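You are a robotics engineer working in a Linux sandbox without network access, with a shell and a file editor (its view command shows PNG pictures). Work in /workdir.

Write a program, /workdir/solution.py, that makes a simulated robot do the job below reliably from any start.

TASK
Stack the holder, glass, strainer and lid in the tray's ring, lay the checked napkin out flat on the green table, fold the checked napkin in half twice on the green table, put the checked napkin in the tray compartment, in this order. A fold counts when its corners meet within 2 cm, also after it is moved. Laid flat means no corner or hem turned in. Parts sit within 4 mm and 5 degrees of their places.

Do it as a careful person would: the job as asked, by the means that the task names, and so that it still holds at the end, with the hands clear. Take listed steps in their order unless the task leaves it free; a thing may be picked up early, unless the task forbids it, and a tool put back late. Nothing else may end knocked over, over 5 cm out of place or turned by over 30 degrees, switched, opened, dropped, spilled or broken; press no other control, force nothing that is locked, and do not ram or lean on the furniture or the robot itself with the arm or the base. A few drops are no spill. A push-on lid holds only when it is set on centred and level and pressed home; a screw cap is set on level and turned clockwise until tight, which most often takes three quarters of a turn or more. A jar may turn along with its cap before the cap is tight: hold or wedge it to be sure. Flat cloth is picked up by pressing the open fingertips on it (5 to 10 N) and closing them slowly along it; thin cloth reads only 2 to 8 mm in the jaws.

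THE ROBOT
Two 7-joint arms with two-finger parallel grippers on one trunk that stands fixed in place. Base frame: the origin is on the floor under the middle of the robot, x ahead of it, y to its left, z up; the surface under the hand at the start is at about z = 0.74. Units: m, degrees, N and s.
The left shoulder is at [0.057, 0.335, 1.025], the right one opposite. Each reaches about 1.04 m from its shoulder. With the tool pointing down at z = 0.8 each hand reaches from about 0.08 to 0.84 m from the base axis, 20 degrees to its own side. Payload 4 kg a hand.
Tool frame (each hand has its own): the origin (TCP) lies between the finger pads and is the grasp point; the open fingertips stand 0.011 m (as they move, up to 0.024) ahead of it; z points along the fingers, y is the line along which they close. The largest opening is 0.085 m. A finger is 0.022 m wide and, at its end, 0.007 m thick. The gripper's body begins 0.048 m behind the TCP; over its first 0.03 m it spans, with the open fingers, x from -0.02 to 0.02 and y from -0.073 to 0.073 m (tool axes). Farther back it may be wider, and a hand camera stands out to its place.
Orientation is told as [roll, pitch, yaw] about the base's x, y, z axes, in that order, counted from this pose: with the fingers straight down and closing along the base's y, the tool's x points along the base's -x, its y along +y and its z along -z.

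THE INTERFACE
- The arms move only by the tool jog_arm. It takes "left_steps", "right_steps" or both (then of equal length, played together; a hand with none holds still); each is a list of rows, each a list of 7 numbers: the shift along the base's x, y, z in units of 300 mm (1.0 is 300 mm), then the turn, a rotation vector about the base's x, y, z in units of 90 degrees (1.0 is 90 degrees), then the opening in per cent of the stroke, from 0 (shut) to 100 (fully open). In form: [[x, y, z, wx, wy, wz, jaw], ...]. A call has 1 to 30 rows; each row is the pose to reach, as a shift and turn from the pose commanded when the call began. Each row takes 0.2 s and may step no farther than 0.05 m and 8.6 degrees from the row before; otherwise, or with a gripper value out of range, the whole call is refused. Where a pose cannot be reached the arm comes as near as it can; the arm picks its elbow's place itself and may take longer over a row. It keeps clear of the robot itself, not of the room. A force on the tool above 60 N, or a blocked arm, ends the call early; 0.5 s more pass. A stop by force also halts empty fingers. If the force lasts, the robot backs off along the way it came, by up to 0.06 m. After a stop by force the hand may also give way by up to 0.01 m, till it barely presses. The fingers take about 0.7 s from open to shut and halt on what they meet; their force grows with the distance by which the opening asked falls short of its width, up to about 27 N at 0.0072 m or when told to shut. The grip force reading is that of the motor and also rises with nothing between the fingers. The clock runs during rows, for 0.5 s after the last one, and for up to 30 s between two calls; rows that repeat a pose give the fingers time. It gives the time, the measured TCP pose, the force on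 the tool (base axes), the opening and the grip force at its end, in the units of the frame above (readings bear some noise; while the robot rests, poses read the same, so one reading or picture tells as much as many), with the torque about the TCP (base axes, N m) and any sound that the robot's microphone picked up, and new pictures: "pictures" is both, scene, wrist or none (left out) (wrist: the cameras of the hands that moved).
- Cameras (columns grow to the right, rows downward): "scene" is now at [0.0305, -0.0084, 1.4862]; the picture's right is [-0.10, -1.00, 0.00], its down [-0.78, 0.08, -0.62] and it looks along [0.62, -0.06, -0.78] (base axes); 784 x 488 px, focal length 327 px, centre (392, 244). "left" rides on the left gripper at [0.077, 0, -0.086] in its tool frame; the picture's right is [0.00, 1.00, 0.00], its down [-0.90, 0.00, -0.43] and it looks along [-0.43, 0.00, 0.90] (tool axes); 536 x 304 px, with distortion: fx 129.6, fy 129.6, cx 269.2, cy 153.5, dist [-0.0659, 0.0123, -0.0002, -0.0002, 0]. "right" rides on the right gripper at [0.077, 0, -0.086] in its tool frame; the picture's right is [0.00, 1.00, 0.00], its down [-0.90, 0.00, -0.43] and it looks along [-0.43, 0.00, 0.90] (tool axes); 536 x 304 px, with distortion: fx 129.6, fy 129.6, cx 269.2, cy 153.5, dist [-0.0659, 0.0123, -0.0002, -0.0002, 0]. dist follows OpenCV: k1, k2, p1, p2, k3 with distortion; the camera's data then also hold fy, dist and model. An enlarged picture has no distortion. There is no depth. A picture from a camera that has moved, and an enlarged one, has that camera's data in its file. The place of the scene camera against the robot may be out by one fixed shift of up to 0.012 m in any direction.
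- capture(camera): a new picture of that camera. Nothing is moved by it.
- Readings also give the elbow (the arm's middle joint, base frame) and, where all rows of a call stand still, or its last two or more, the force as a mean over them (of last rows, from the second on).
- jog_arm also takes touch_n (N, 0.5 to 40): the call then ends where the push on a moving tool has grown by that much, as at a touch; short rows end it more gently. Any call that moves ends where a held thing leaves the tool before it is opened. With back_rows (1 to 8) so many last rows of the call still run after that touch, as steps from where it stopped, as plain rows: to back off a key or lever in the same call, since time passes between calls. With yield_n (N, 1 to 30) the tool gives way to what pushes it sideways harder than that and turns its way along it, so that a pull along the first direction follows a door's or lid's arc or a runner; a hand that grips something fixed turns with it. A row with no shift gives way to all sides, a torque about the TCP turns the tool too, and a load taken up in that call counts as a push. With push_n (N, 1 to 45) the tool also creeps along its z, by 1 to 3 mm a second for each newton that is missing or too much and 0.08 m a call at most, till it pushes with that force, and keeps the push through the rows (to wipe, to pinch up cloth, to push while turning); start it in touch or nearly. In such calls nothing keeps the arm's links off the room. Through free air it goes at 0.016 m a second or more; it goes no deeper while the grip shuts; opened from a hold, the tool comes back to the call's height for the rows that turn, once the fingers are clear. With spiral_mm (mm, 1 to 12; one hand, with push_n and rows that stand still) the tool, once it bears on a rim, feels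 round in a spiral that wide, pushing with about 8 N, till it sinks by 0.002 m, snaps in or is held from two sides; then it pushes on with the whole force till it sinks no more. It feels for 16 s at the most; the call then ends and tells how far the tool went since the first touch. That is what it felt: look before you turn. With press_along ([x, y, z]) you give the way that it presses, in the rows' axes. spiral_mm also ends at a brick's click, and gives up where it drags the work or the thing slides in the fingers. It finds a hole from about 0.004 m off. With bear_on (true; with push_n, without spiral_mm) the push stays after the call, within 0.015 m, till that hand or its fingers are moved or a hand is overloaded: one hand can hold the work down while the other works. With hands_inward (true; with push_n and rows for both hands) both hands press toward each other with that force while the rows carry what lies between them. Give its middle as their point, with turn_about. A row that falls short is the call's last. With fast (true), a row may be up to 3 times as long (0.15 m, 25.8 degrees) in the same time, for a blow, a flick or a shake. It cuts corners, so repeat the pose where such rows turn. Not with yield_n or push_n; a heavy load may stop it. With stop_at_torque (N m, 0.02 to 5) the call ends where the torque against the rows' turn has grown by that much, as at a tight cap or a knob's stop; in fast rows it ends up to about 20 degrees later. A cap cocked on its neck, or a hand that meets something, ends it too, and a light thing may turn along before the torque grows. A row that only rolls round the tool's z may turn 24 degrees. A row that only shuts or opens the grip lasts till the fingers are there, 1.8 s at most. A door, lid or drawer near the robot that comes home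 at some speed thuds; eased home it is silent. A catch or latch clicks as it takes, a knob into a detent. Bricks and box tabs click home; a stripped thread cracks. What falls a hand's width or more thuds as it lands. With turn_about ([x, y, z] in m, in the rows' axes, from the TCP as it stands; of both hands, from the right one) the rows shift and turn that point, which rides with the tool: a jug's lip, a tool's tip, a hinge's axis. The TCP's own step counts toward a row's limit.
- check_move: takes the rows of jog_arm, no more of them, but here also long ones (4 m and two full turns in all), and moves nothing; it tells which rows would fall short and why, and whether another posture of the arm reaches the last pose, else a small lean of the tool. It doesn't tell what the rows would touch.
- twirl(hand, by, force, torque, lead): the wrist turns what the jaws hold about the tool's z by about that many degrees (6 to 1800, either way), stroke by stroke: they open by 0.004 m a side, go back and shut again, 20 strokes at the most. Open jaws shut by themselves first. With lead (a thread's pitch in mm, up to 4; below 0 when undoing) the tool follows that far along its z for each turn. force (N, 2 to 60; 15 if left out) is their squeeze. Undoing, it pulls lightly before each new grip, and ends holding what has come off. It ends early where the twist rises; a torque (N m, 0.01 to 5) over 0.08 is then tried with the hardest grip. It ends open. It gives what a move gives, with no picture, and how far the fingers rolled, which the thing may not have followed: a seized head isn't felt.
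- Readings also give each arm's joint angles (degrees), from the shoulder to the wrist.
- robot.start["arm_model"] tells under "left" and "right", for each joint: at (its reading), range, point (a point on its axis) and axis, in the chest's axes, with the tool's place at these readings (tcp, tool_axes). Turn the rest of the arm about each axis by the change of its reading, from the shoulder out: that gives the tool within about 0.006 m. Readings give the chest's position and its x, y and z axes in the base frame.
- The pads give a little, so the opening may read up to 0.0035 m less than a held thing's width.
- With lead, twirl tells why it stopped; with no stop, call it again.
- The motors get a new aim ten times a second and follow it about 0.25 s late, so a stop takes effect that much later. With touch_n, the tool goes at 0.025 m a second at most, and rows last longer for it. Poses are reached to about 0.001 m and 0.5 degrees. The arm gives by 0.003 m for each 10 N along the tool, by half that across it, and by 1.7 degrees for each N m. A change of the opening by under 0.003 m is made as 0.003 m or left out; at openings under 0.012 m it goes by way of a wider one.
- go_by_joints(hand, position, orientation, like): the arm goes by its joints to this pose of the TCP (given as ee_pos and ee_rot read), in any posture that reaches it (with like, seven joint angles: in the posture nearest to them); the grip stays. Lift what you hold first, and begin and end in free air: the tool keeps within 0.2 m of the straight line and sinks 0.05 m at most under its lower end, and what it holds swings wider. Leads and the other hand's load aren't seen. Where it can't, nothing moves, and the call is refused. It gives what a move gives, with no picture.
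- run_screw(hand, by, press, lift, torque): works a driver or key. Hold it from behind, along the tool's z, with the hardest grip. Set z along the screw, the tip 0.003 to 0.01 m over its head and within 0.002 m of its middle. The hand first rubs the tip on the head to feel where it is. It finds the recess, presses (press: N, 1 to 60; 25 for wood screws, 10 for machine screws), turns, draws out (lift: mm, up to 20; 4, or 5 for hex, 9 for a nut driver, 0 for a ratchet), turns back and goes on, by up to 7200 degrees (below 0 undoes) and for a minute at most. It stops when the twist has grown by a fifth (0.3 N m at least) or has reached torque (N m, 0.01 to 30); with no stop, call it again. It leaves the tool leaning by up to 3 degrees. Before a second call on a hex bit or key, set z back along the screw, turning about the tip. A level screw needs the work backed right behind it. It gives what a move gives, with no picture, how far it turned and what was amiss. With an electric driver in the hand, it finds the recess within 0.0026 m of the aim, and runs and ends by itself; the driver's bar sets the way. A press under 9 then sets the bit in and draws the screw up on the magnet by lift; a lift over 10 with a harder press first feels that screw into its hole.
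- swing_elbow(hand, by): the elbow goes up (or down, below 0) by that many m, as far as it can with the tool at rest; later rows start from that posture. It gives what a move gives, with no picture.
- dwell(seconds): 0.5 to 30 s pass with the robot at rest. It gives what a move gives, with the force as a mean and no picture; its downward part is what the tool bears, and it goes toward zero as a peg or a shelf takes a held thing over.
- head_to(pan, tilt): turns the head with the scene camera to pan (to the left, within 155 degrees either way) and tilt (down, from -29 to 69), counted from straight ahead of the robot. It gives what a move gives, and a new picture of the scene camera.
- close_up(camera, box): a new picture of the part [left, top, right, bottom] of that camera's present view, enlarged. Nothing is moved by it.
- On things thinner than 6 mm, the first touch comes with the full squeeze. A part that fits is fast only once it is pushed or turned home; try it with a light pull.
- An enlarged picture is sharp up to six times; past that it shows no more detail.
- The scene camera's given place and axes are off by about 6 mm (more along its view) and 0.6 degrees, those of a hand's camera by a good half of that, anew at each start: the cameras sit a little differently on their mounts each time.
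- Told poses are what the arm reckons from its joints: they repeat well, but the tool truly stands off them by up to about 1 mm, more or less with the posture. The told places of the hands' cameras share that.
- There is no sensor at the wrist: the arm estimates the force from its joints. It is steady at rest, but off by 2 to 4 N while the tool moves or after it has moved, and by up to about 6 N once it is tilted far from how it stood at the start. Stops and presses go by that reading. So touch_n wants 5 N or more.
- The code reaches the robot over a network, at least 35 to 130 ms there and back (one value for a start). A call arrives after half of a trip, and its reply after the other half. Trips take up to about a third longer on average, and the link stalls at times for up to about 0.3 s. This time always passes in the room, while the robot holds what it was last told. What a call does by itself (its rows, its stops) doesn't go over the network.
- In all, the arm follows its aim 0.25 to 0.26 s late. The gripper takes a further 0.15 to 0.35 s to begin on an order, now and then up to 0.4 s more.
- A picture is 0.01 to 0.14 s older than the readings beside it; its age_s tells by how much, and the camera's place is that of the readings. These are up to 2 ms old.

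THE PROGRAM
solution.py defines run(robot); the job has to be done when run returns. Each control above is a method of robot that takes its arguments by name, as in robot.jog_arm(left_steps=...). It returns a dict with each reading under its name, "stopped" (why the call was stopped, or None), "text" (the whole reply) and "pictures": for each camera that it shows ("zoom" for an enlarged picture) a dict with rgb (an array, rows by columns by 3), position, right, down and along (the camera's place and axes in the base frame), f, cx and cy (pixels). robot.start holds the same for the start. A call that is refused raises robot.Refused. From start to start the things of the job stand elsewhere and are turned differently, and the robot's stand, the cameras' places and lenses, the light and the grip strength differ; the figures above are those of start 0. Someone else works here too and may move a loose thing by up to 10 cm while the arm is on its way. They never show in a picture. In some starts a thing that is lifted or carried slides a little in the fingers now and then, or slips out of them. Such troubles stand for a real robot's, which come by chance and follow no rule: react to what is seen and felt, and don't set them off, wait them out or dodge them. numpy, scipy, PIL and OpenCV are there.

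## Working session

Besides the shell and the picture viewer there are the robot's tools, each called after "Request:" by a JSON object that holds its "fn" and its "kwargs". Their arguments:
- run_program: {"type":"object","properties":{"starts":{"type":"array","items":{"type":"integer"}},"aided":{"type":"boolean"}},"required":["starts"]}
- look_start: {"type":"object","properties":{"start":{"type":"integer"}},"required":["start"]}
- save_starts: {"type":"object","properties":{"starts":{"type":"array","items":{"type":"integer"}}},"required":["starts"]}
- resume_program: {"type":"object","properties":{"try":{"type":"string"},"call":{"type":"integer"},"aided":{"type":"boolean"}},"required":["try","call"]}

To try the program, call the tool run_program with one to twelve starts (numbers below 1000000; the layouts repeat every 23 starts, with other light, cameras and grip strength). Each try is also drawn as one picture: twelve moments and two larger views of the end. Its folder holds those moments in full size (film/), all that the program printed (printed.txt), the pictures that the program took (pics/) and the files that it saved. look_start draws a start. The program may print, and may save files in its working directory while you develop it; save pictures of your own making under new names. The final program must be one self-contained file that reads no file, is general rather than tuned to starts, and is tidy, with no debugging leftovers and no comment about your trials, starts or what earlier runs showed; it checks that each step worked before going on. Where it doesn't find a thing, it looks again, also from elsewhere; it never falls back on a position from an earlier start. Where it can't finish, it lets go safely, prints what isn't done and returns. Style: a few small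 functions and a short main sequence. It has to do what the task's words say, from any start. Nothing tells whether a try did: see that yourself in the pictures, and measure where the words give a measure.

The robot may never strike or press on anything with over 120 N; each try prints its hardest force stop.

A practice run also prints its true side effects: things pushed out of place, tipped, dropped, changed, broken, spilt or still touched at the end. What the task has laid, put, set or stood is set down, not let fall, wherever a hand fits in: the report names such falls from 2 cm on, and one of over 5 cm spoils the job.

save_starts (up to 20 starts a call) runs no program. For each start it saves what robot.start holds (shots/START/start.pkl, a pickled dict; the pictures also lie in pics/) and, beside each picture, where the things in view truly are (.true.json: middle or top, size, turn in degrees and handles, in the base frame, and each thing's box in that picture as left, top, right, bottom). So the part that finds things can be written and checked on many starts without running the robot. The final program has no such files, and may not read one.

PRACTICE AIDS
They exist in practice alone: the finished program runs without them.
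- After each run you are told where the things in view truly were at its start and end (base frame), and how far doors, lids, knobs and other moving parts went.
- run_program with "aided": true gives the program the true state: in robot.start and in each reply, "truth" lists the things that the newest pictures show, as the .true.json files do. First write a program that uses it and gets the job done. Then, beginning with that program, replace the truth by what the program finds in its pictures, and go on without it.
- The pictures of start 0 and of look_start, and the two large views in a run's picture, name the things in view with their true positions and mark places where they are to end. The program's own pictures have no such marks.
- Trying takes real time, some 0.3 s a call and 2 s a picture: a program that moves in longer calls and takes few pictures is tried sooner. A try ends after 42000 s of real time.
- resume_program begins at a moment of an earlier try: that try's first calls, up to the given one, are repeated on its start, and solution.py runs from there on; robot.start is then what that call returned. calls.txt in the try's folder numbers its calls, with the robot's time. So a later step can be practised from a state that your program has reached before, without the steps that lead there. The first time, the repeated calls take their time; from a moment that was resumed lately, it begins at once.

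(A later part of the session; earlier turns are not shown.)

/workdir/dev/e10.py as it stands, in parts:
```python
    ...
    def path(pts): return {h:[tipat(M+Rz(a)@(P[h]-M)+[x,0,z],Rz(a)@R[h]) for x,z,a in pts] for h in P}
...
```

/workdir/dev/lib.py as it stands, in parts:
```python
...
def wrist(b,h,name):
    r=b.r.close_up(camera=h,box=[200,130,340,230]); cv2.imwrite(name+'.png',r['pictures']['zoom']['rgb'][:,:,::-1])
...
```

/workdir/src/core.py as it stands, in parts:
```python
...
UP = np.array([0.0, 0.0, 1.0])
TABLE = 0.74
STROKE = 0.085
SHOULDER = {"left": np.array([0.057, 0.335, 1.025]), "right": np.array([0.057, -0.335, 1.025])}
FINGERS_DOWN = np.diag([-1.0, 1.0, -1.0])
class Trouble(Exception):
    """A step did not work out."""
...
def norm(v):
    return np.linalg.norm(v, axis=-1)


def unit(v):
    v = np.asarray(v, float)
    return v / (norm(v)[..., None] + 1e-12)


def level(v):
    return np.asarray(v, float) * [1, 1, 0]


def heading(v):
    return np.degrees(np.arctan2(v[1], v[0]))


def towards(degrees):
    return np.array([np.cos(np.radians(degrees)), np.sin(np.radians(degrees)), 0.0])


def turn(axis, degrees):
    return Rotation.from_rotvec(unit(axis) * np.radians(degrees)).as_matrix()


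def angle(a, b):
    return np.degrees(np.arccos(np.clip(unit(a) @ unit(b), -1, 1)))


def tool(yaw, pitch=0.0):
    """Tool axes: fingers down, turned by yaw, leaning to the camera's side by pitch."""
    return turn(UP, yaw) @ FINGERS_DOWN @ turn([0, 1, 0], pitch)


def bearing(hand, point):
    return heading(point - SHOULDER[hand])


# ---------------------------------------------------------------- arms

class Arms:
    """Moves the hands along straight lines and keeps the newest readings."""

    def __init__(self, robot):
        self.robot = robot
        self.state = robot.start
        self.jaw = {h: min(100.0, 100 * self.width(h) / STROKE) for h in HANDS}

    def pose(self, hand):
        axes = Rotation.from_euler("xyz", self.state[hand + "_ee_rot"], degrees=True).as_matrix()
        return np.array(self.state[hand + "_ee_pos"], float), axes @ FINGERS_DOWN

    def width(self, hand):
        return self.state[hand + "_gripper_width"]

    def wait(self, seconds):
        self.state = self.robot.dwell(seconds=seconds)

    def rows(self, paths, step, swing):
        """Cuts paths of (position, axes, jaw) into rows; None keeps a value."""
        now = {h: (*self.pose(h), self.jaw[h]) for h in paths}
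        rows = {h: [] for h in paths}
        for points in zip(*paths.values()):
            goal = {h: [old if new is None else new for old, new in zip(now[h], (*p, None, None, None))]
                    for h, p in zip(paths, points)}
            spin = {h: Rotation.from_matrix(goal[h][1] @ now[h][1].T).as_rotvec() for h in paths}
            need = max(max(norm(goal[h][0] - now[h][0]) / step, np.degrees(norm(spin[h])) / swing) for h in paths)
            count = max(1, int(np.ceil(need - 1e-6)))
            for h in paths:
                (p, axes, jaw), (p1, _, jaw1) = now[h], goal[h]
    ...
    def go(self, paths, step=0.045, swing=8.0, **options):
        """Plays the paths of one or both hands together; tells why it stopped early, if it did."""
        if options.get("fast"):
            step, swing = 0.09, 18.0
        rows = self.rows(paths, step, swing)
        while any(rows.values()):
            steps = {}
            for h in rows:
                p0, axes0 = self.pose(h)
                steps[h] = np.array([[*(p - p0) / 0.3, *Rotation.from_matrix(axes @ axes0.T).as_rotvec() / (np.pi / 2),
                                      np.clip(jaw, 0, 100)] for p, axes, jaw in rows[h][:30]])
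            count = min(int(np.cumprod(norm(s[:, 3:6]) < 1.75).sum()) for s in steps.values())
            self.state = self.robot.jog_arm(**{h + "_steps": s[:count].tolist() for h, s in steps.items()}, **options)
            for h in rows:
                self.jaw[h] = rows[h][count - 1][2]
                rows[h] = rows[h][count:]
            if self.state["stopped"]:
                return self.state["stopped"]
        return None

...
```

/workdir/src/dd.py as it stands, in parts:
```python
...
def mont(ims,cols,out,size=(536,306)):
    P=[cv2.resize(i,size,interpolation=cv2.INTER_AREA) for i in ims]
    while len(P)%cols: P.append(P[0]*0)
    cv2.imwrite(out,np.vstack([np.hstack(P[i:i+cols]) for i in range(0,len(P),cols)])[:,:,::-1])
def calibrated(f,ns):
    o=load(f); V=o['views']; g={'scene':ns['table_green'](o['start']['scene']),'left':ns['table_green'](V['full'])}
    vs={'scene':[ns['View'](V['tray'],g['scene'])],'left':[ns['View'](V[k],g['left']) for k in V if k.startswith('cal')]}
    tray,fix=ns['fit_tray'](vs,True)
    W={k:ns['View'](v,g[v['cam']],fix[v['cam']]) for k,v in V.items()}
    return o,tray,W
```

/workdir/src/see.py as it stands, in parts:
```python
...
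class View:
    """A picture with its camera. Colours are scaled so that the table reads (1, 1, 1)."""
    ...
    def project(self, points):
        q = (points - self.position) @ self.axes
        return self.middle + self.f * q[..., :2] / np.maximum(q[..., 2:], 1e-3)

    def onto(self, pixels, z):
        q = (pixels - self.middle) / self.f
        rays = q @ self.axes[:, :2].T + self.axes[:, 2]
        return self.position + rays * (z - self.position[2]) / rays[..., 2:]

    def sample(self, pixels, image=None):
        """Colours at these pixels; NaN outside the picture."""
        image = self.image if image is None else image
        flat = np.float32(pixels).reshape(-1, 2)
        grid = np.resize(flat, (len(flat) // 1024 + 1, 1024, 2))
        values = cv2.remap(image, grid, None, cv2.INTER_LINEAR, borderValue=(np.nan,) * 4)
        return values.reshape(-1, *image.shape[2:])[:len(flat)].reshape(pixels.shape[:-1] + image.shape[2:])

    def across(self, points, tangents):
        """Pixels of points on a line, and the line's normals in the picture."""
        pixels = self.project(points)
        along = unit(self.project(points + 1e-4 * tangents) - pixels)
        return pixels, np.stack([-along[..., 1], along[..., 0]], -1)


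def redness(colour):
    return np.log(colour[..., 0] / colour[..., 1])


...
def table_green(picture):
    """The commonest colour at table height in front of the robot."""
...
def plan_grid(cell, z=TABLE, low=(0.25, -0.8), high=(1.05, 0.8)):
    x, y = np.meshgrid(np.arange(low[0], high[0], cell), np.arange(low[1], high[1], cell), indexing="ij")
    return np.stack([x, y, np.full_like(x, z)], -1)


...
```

View /tmp/a.png

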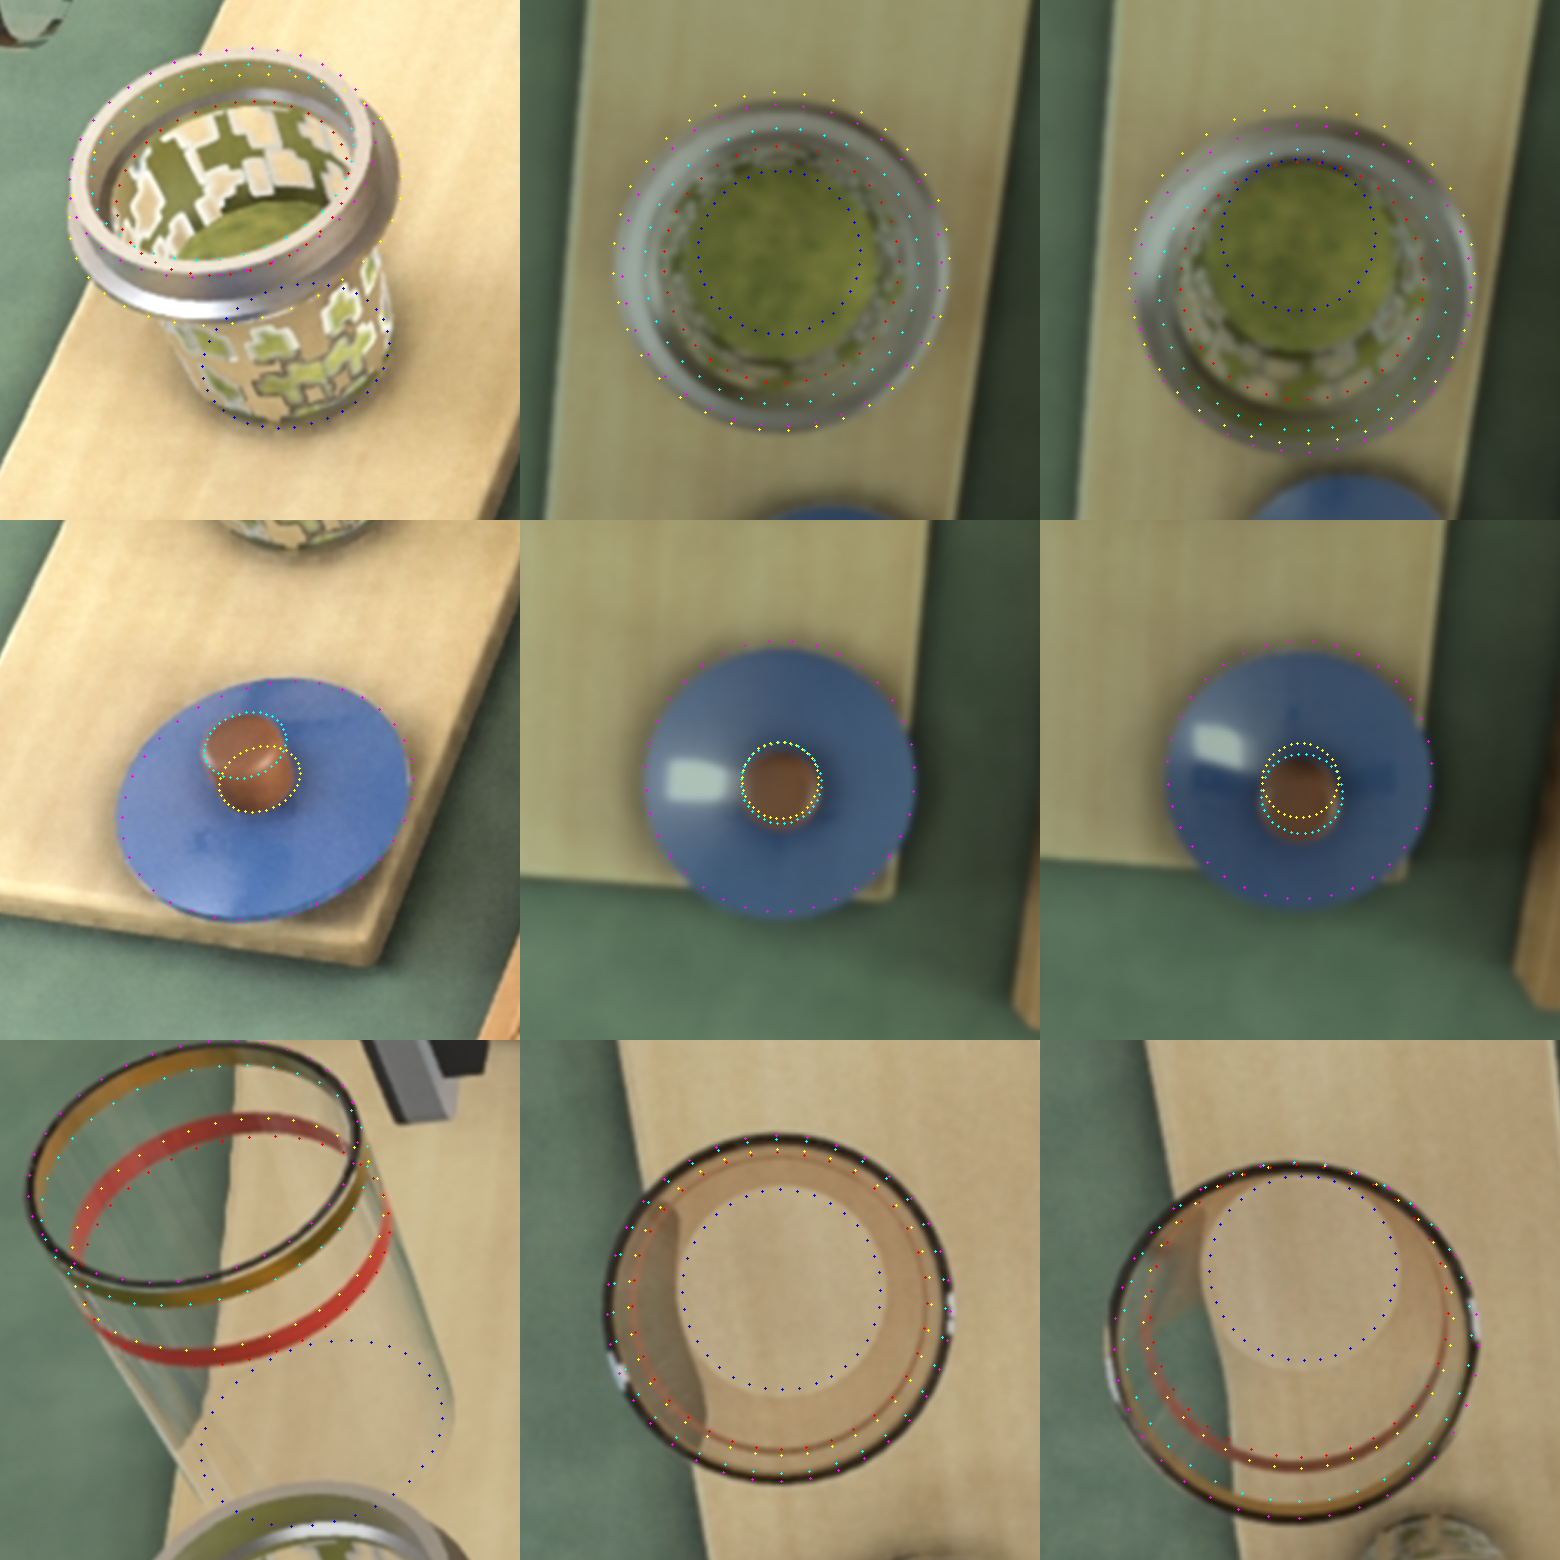

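```bash
cd /workdir/src; cat > parts.py <<'EOF'


# ---------------------------------------------------------------- the round parts

class Shape:
    """A round part. Circles are (radius, height over its foot) in mm.

    rims show all round from above, belts only on the camera's side, and wall is the straight side between two circles.
    """

    def __init__(self, name, height, hull, rims, belts=(), wall=None, **facts):
        self.name, self.height, self.hull = name, height / 1000, np.array(hull) / 1000
        self.radius = self.hull[:, 0].max()
        self.__dict__.update(facts)
        marks = [(r, h, a, 0, 0) for r, h in rims for a in np.arange(0, 360, 10)]
        marks += [(r, h, a, 0, 1) for r, h in belts for a in np.arange(-70, 71, 10)]
        if wall:
            marks += [(r, h, a, 1, 2) for r, h in np.linspace(*wall, 7) for a in (-88, 88)]
        r, h, a, upright, self.kind = np.array(marks, float).T
        cos, sin = np.cos(np.radians(a)), np.sin(np.radians(a))
        self.marks = np.float32([r * cos / 1000, r * sin / 1000, h / 1000, np.ones_like(r)]).T
        self.tangents = np.float32([-sin * (1 - upright), cos * (1 - upright), upright, 0 * r]).T

    def lowest(self, axes):
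        """Height of the lowest point over the middle of the foot, for these axes."""
        slant = np.sqrt(np.maximum(0, 1 - axes[..., 2:] ** 2))
        return (self.hull[:, 1] * axes[..., 2:] - self.hull[:, 0] * slant).min(-1)


RING = Shape("ring", 6, [(38, 0), (38, 6)], [(33.5, 6), (38, 6)])
HOLDER = Shape("holder", 57, [(32.5, 0), (31.5, 57)], [(31.5, 56), (29, 56)], [(32.5, 1), (32.5, 4), (31, 10)],
               [(31.5, 14), (31.5, 52)])
GLASS = Shape("glass", 85, [(25, 0), (30.5, 85)], [(30.4, 84.5), (30.2, 78), (29.3, 63.5), (29, 58.5)],
              wall=[(26, 10), (30, 76)])
STRAINER = Shape("strainer", 62, [(19, 0), (32.5, 51), (29.5, 62)], [(29.5, 62), (25.3, 62)], [(32.5, 51)])
LID = Shape("lid", 29, [(23, 0), (29, 8), (8, 29)], [(29.3, 8), (8, 27)], [(8, 15)])
PARTS = (HOLDER, GLASS, STRAINER, LID)


def edge_field(view, near, blur):
    """Which way the edges run at each pixel, as a doubled angle, smoothed by blur (m) at the distance of near."""
    scale = view.f / norm(near - view.position)
    image = cv2.GaussianBlur(np.log(view.image), (0, 0), max(0.3, 0.0003 * scale))
    gx, gy = (cv2.Sobel(image, -1, *d) * np.float32(scale / 8000) for d in ((1, 0), (0, 1)))
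    xx, yy, xy = (gx * gx).sum(2), (gy * gy).sum(2), (gx * gy).sum(2)
    field = np.dstack([yy - xx, -2 * xy]) / ((xx + yy + 0.004) ** 0.8)[..., None]
    return cv2.GaussianBlur(field, (0, 0), blur * scale)


def agreement(shape, views, fields, feet, axes):
    """How well the shape's edges match the pictures, for many poses at once."""
    total = 0
    for view, field in zip(views, fields):
        foot, axis = np.float32((feet - view.position) @ view.axes), np.float32(axes @ view.axes)
        aside = (foot * axis).sum(1, keepdims=True) * axis - foot
        frame = np.stack([unit(aside), np.cross(axis, unit(aside)), axis, foot], 1).astype(np.float32)
        p, t = shape.marks @ frame, shape.tangents @ frame
        flat = p[..., :2] / p[..., 2:]
        tx, ty = t[..., 0] - flat[..., 0] * t[..., 2], t[..., 1] - flat[..., 1] * t[..., 2]
        found = np.nan_to_num(view.sample(view.middle + view.f * flat, field))
        match = (found[..., 0] * (tx * tx - ty * ty) + found[..., 1] * 2 * tx * ty) / (tx * tx + ty * ty + 1e-9)
        shown = (shape.kind == 0) | (norm(aside).mean() > shape.radius + 0.015)
        total = total + match[:, shown].mean(1)
    return total / len(views)


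def refine(shape, views, feet, axes, shift=np.eye(3), swivel=np.eye(3)):
    """The best pose near the given ones, as (foot, axis, agreement). Rows of shift and swivel span its freedom."""
    random = np.random.default_rng(0)
    middle = shape.height * 0.75
    for blur, keep, rounds in ((0.002, 150, 3), (0.001, 40, 4), (0.0005, 12, 5)):
        fields = [edge_field(view, feet.mean(0), blur) for view in views]
        for k in range(rounds):
            score = np.concatenate([agreement(shape, views, fields, feet[i:i + 2000], axes[i:i + 2000])
                                    for i in range(0, len(feet), 2000)])
            best = np.argsort(-score)[:keep]
            result = feet[best[0]], axes[best[0]], score[best[0]]
            parents = np.resize(best, 900)
            stride = blur * 0.7 ** k * (np.arange(900) >= len(best))[:, None]
            centres = feet[parents] + middle * axes[parents] + stride * random.normal(size=(900, len(shift))) @ shift
            spin = stride / shape.radius * random.normal(size=(900, len(swivel))) @ swivel
            axes = unit(axes[parents] + np.cross(spin, axes[parents]))
            feet = centres - middle * axes
    return result


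def resting_poses(shape, spot, reach, tilts):
    """Poses in which the part rests on the table or the board with its middle within reach of spot."""
    axes = np.array([turn(towards(way), tilt) @ UP for tilt in tilts
                     for way in np.linspace(0, 360, max(1, int(40 * np.sin(np.radians(tilt)))), endpoint=False)])
    shifts = plan_grid(0.003, 0, (-reach, -reach), (reach, reach)).reshape(-1, 3)
    shifts = shifts[norm(shifts) <= reach]
    feet = level(spot - axes * shape.height / 2) + UP * (TABLE - shape.lowest(axes))[:, None]
    feet, axes = np.vstack([feet, level(spot) + UP * (TABLE + 0.012)]), np.vstack([axes, UP])
    return (feet[:, None] + shifts).reshape(-1, 3), np.repeat(axes, len(shifts), 0)
EOF
cat > t5.py <<'EOF'
exec(open('core.py').read()); exec(open('see.py').read()); exec(open('parts.py').read())
import sys,time; from dd import *
np.set_printoptions(precision=4,suppress=True,linewidth=150)
NAMES={'holder':'glass holder','glass':'tea glass','strainer':'tea strainer','lid':'strainer lid'}
def draw(v,sh,foot,ax,n=400,half=0.06):
    c=foot+ax*sh.height/2; u=v.project(c); s=half*v.f/norm(c-v.position); k=n/(2*s)
    M=np.array([[k,0,n/2-k*u[0]],[0,k,n/2-k*u[1]]]); im=(cv2.warpAffine(v.image,M,(n,n),flags=cv2.INTER_CUBIC)*[100,120,100]).clip(0,255).astype(np.uint8).copy()
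    d=v.position-foot; e=unit(d-(d@ax)*ax); P=sh.marks@np.array([e,np.cross(ax,e),ax,foot])
    for u,kd in zip(v.project(P)*k+M[:,2],sh.kind): cv2.circle(im,tuple(map(int,u.round())),1,[(255,0,255),(0,255,255),(255,255,0)][int(kd)],-1)
    return im
if __name__=='__main__':
  ims=[]
  for f in sys.argv[1:]:
    o,tray,W=calibrated(f,globals()); T=o['truth0']
    for sh in PARTS:
        n=NAMES[sh.name]; t=time.time(); vs=[W['s '+n],W['w0 '+n]]
        F,A=resting_poses(sh,np.array(T[n]['centre'])+[0.004,-0.003,0],0.016,(0,10,20,30,40,88,95)); foot,ax,sc=refine(sh,vs,F,A)
        print(n,len(F),foot+ax*sh.height/2,T[n]['centre'],round(angle(ax,UP),1),T[n]['tilt'],round(float(sc),3),'low',round(float(foot[2]+sh.lowest(ax)),4),round(time.time()-t,1))
        ims+=[draw(v,sh,foot,ax) for v in vs]
  mont(ims,4,'/tmp/a.png',(400,400))
EOF
python3 t5.py ../runs/024*/data.pkl
```

```text
glass holder 12298 [0.7611 0.1829 0.7692] [0.759, 0.194, 0.779] 18.5 19 0.307 low 0.7318 0.3
tea glass 12298 [0.6211 0.2292 0.7946] [0.621, 0.229, 0.795] 1.2 0 0.612 low 0.7516 0.4
tea strainer 12298 [0.5291 0.2115 0.7824] [0.531, 0.211, 0.783] 0.9 0 0.393 low 0.7511 0.2
strainer lid 12298 [0.4096 0.2394 0.7631] [0.412, 0.24, 0.763] 28.4 28 0.512 low 0.7394 0.3
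glass holder 12298 [0.7815 0.4094 0.7698] [0.771, 0.412, 0.78] 16.3 16 0.384 low 0.7333 0.3
tea glass 12298 [0.6328 0.5303 0.7696] [0.633, 0.53, 0.769] 87.4 87 0.326 low 0.741 0.3
tea strainer 12298 [0.5446 0.3965 0.7845] [0.545, 0.398, 0.783] 0.8 0 0.42 low 0.7532 0.2
strainer lid 12298 [0.4599 0.3728 0.768 ] [0.461, 0.374, 0.766] 1.3 0 0.535 low 0.753 0.2
```

View /tmp/a.png

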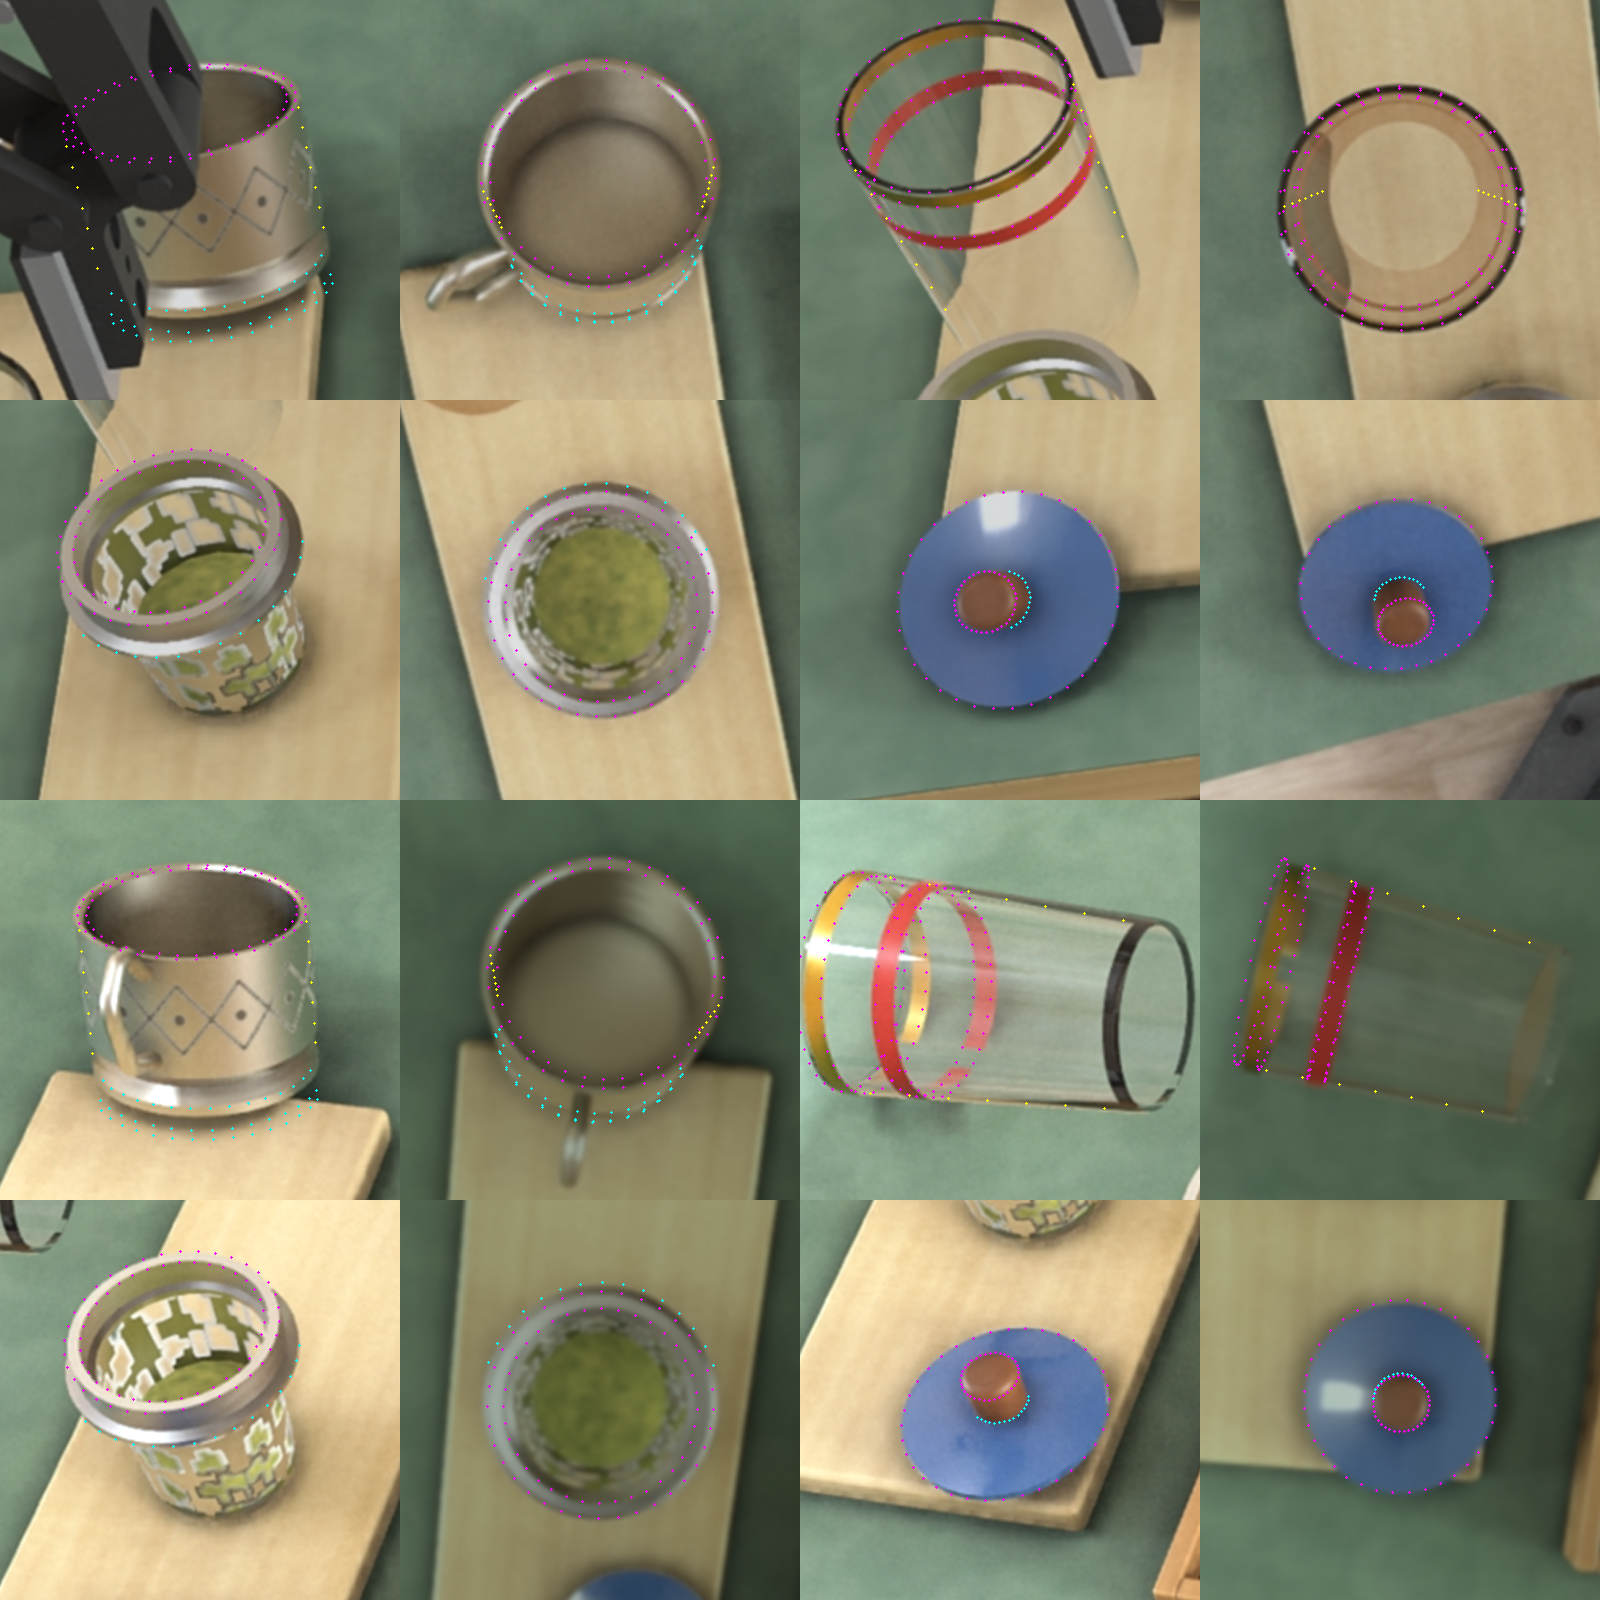

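```bash
cd /workdir/src; python3 - <<'EOF'
s=open('core.py').read()
s=s.replace('''def bearing(hand, point):
    return heading(point - SHOULDER[hand])
''','''def bearing(hand, point):
    return heading(point - SHOULDER[hand])


def wrap(degrees):
    return (degrees + 180) % 360 - 180


def align(a, b):
    """The smallest turn that takes direction a to direction b."""
    return turn(np.cross(a, b), angle(a, b))


def yaw_of(axes):
    return heading(-(align(axes[:, 2], -UP) @ axes)[:, 0])


def twist(hand, position, axes):
    """About how far the last joint stands from the middle of its range."""
    return wrap(bearing(hand, position) - 180 - yaw_of(axes))


def stretch(hand, position, axes):
    """Distance from shoulder to wrist."""
    return norm(position - 0.3095 * axes[:, 2] - SHOULDER[hand])


def reachable(hand, position, axes):
    return 0.255 < stretch(hand, position, axes) < 0.712 and abs(twist(hand, position, axes)) < 150


def fingertips(width):
    """How far the fingertips stand ahead of the TCP at this opening."""
    return 0.0245 - 0.0135 * (width / STROKE) ** 2.2
''')
s=s.replace('''        if options.get("fast"):
            step, swing = 0.09, 18.0
''','')
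s+='''
    def arrived(self, hand, position, axes):
        p, now = self.pose(hand)
        return norm(p - position) < 0.005 and Rotation.from_matrix(axes @ now.T).magnitude() < 0.05

    def route(self, hand, position, axes, jaw):
        """A straight path that turns the hand the way round that its last joint allows."""
        p0, axes0 = self.pose(hand)
        joint = self.state[hand + "_joint angles"][6] * (1 if hand == "left" else -1)
        twist0 = joint + wrap(twist(hand, p0, axes0) - joint)
        spin = wrap(bearing(hand, position) - bearing(hand, p0)) - twist(hand, position, axes) + twist0
        lean0, lean1 = (Rotation.from_matrix(align(-UP, a[:, 2])).as_rotvec() for a in (axes0, axes))
        count = int(max(norm(position - p0) / 0.044, (abs(spin) + np.degrees(norm(lean1 - lean0))) / 7.9)) + 1
        return [(p0 + t * (position - p0),
                 Rotation.from_rotvec(lean0 + t * (lean1 - lean0)).as_matrix() @ tool(yaw_of(axes0) + t * spin), jaw)
                for t in np.arange(1, count + 1) / count]

    def travel(self, goals, jaw=None):
        """Takes hands through free air to their (position, axes)."""
        paths = {h: self.route(h, *goal, jaw) for h, goal in goals.items()}
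        count = max(map(len, paths.values()))
        self.go({h: path + path[-1:] * (count - len(path)) for h, path in paths.items()})
        for hand, (position, axes) in goals.items():
            if not self.arrived(hand, position, axes):
                self.go({hand: self.route(hand, position, axes, jaw)})
            if not self.arrived(hand, position, axes):
                self.change_posture(hand, position, axes)

    def change_posture(self, hand, position, axes):
        side = 1 if hand == "left" else -1
        like = [-side * bearing(hand, position), 35, 0, 80, 0, 65, side * twist(hand, position, axes)]
        orientation = Rotation.from_matrix(axes @ FINGERS_DOWN).as_euler("xyz", degrees=True)
        try:
            self.state = self.robot.go_by_joints(hand=hand, position=position.tolist(),
                                                 orientation=orientation.tolist(), like=[float(q) for q in like])
        except self.robot.Refused:
            raise Trouble(f"the {hand} hand cannot get where it is needed") from None
'''
open('core.py','w').write(s)

s=open('see.py').read()
s=s.replace('''def redness(colour):''','''class Eyes:
    """Takes enlarged pictures with the scene camera and the left hand's camera."""

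    def __init__(self, robot, arms):
        self.robot, self.arms = robot, arms
        self.raw = robot.start["pictures"]
        self.pose0 = arms.pose("left")
        self.green = dict.fromkeys(("scene", "left"), table_green(self.raw["scene"]))
        self.fix = dict.fromkeys(("scene", "left"), np.zeros(6))

    def picture(self, camera, point=None, half=None):
        """The whole view, or the part that shows half (m) to every side of point."""
        raw = self.raw[camera]
        size = np.array(raw["rgb"].shape[1::-1])
        middle, span = size / 2, size / 2
        if point is not None:
            if camera == "left":
                (p0, axes0), (p, axes) = self.pose0, self.arms.pose("left")
                point = p0 + axes0 @ axes.T @ (point - p)
            view = View(raw, (1, 1, 1), self.fix[camera])
            span = span * min(1, half * view.f / ((point - view.position) @ view.axes[:, 2]) / span[1])
            middle = np.clip(view.project(point), span, size - span)
        box = [int(round(v)) for v in (*(middle - span), *(middle + span))]
        return self.robot.close_up(camera=camera, box=box)["pictures"]["zoom"]

    def look(self, camera, point=None, half=None):
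        return View(self.picture(camera, point, half), self.green[camera], self.fix[camera])

    def both(self, point):
        return [self.look("scene", point, 0.1), self.look("left", point, 0.075)]


def redness(colour):''')
open('see.py','w').write(s)

s=open('parts.py').read()
a=s.index('RING = '); b=s.index('PARTS = ')
s=s[:a]+'''RING = Shape("ring", 6, [(38, 0), (38, 6)], [(33.5, 6), (38, 6)])
HOLDER = Shape("holder", 50, [(32.5, 0), (31.5, 50)], [(31.3, 49.5), (29, 49.5)], [(32.3, 0.5), (32.3, 3), (31.3, 10)],
               [(31.3, 13), (31.3, 46)], width=0.063, tips=0.022, seat=0.0, mouth=0.006, cue=0.045)
GLASS = Shape("glass", 85, [(25, 0), (30.5, 85)], [(30.4, 84.5), (30.2, 78), (29.3, 63.5), (29, 58.5)],
              wall=[(26, 10), (30, 76)], width=0.061, tips=0.060, seat=0.005, mouth=0.058, cue=0.07)
STRAINER = Shape("strainer", 62, [(19, 0), (32.5, 51), (29.5, 62)], [(29.5, 62), (25.3, 62)], [(32.5, 51)],
                 width=0.065, tips=0.046, seat=0.034, mouth=0.085, cue=0.035)
LID = Shape("lid", 29, [(23, 0), (29, 8), (8, 29)], [(29.3, 8), (8, 27)], [(8, 15)],
            width=0.016, tips=0.018, seat=0.054, mouth=0.062, cue=0.012)
'''+s[b:]
a=s.index('def resting_poses')
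s=s[:a]+'''def resting_poses(shape, view, pixel, reach, tilts=(0, 10, 20, 30, 40, 88)):
    """Poses in which the part rests on the table or the board with its telling colour near this pixel."""
    axes = np.array([turn(towards(way), tilt) @ UP for tilt in tilts
                     for way in np.linspace(0, 360, max(1, int(40 * np.sin(np.radians(tilt)))), endpoint=False)])
    heights, axes = np.append(TABLE - shape.lowest(axes), TABLE + 0.012), np.vstack([axes, UP])
    feet = view.onto(pixel, (heights + shape.cue * axes[:, 2])[:, None]) - shape.cue * axes
    shifts = plan_grid(0.003, 0, (-reach, -reach), (reach, reach)).reshape(-1, 3)
    shifts = shifts[norm(shifts) <= reach]
    return (feet[:, None] + shifts).reshape(-1, 3), np.repeat(axes, len(shifts), 0)


def poses_near(shape, foot, axis, shift, swivel, count=6000):
    """Poses scattered about one. Rows of shift (m) and swivel (rad) give the scatter."""
    random = np.random.default_rng(1)
    axes = unit(axis + np.cross(random.normal(size=(count, len(swivel))) @ swivel, axis))
    middle = shape.height * 0.75
    return foot + middle * (axis - axes) + random.normal(size=(count, len(shift))) @ shift, axes


HANDLE = np.array([(34, 45), (42, 52), (49, 54), (56, 44), (55, 36), (46, 17), (34, 15)]) / 1000


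def handle_points(foot, axis, way):
    line = np.vstack([np.linspace(a, b, 4, endpoint=False) for a, b in zip(HANDLE, HANDLE[1:])])
    return foot + line @ np.array([way, axis])


def handle_way(views, foot, axis):
    """The direction in which the holder's handle stands off."""
    ways = np.array([align(UP, axis) @ towards(a) for a in range(0, 360, 3)])
    points = np.array([handle_points(foot, axis, way) for way in ways])
    score = 0
    for view in views:
        pixels, normals = view.across(points, unit(np.gradient(points, axis=1)))
        found = np.nan_to_num(view.sample(pixels, edge_field(view, foot, 0.002)))
        nx, ny = normals[..., 0], normals[..., 1]
        score = score + (found[..., 0] * (ny * ny - nx * nx) - found[..., 1] * 2 * nx * ny).mean(1)
    return ways[score.argmax()]
'''
open('parts.py','w').write(s)
EOF
cat > t6.py <<'EOF'
exec(open('t5.py').read().split("if __name__")[0])
ims=[]
for f in sys.argv[1:]:
    o,tray,W=calibrated(f,globals()); T=o['truth0']; sh=HOLDER
    n=NAMES[sh.name]; vs=[W['s '+n],W['w0 '+n]]
    F,A=resting_poses(sh,vs[0],vs[0].project(np.array(T[n]['centre'])+[0,0,.015]),0.025); foot,ax,sc=refine(sh,vs,F,A)
    w=handle_way(vs,foot,ax); print(foot,ax,sc,heading(w),T[n],foot[2]+sh.lowest(ax))
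    for v in vs+[W['tray']]:
        im=draw(v,sh,foot,ax,600,0.07); c=foot+ax*sh.height/2; u=v.project(c); k=600/(2*0.07*v.f/norm(c-v.position))
        for p in (v.project(handle_points(foot,ax,w))-u)*k+300: cv2.circle(im,tuple(map(int,p.round())),2,(255,0,0),-1)
        ims.append(im)
mont(ims,3,'/tmp/a.png',(520,520))
EOF
python3 t6.py ../runs/024*/data.pkl
```

```text
[0.7668 0.1824 0.7371] [0.0381 0.0065 0.9993] 0.33349466 113.98976833841328 {'name': 'glass holder', 'centre': [0.759, 0.194, 0.779], 'size': [0.091, 0.065, 0.057], 'yaw': 115.0, 'tilt': 19, 'foot_top_z': [0.736, 0.823]} 0.7357969278480322
[0.7749 0.4095 0.7483] [ 0.2857 -0.0002  0.9583] 0.39214116 -179.99865785071074 {'name': 'glass holder', 'centre': [0.771, 0.412, 0.78], 'size': [0.091, 0.065, 0.057], 'yaw': 177.0, 'tilt': 16, 'foot_top_z': [0.739, 0.821]} 0.7389679242590708
```

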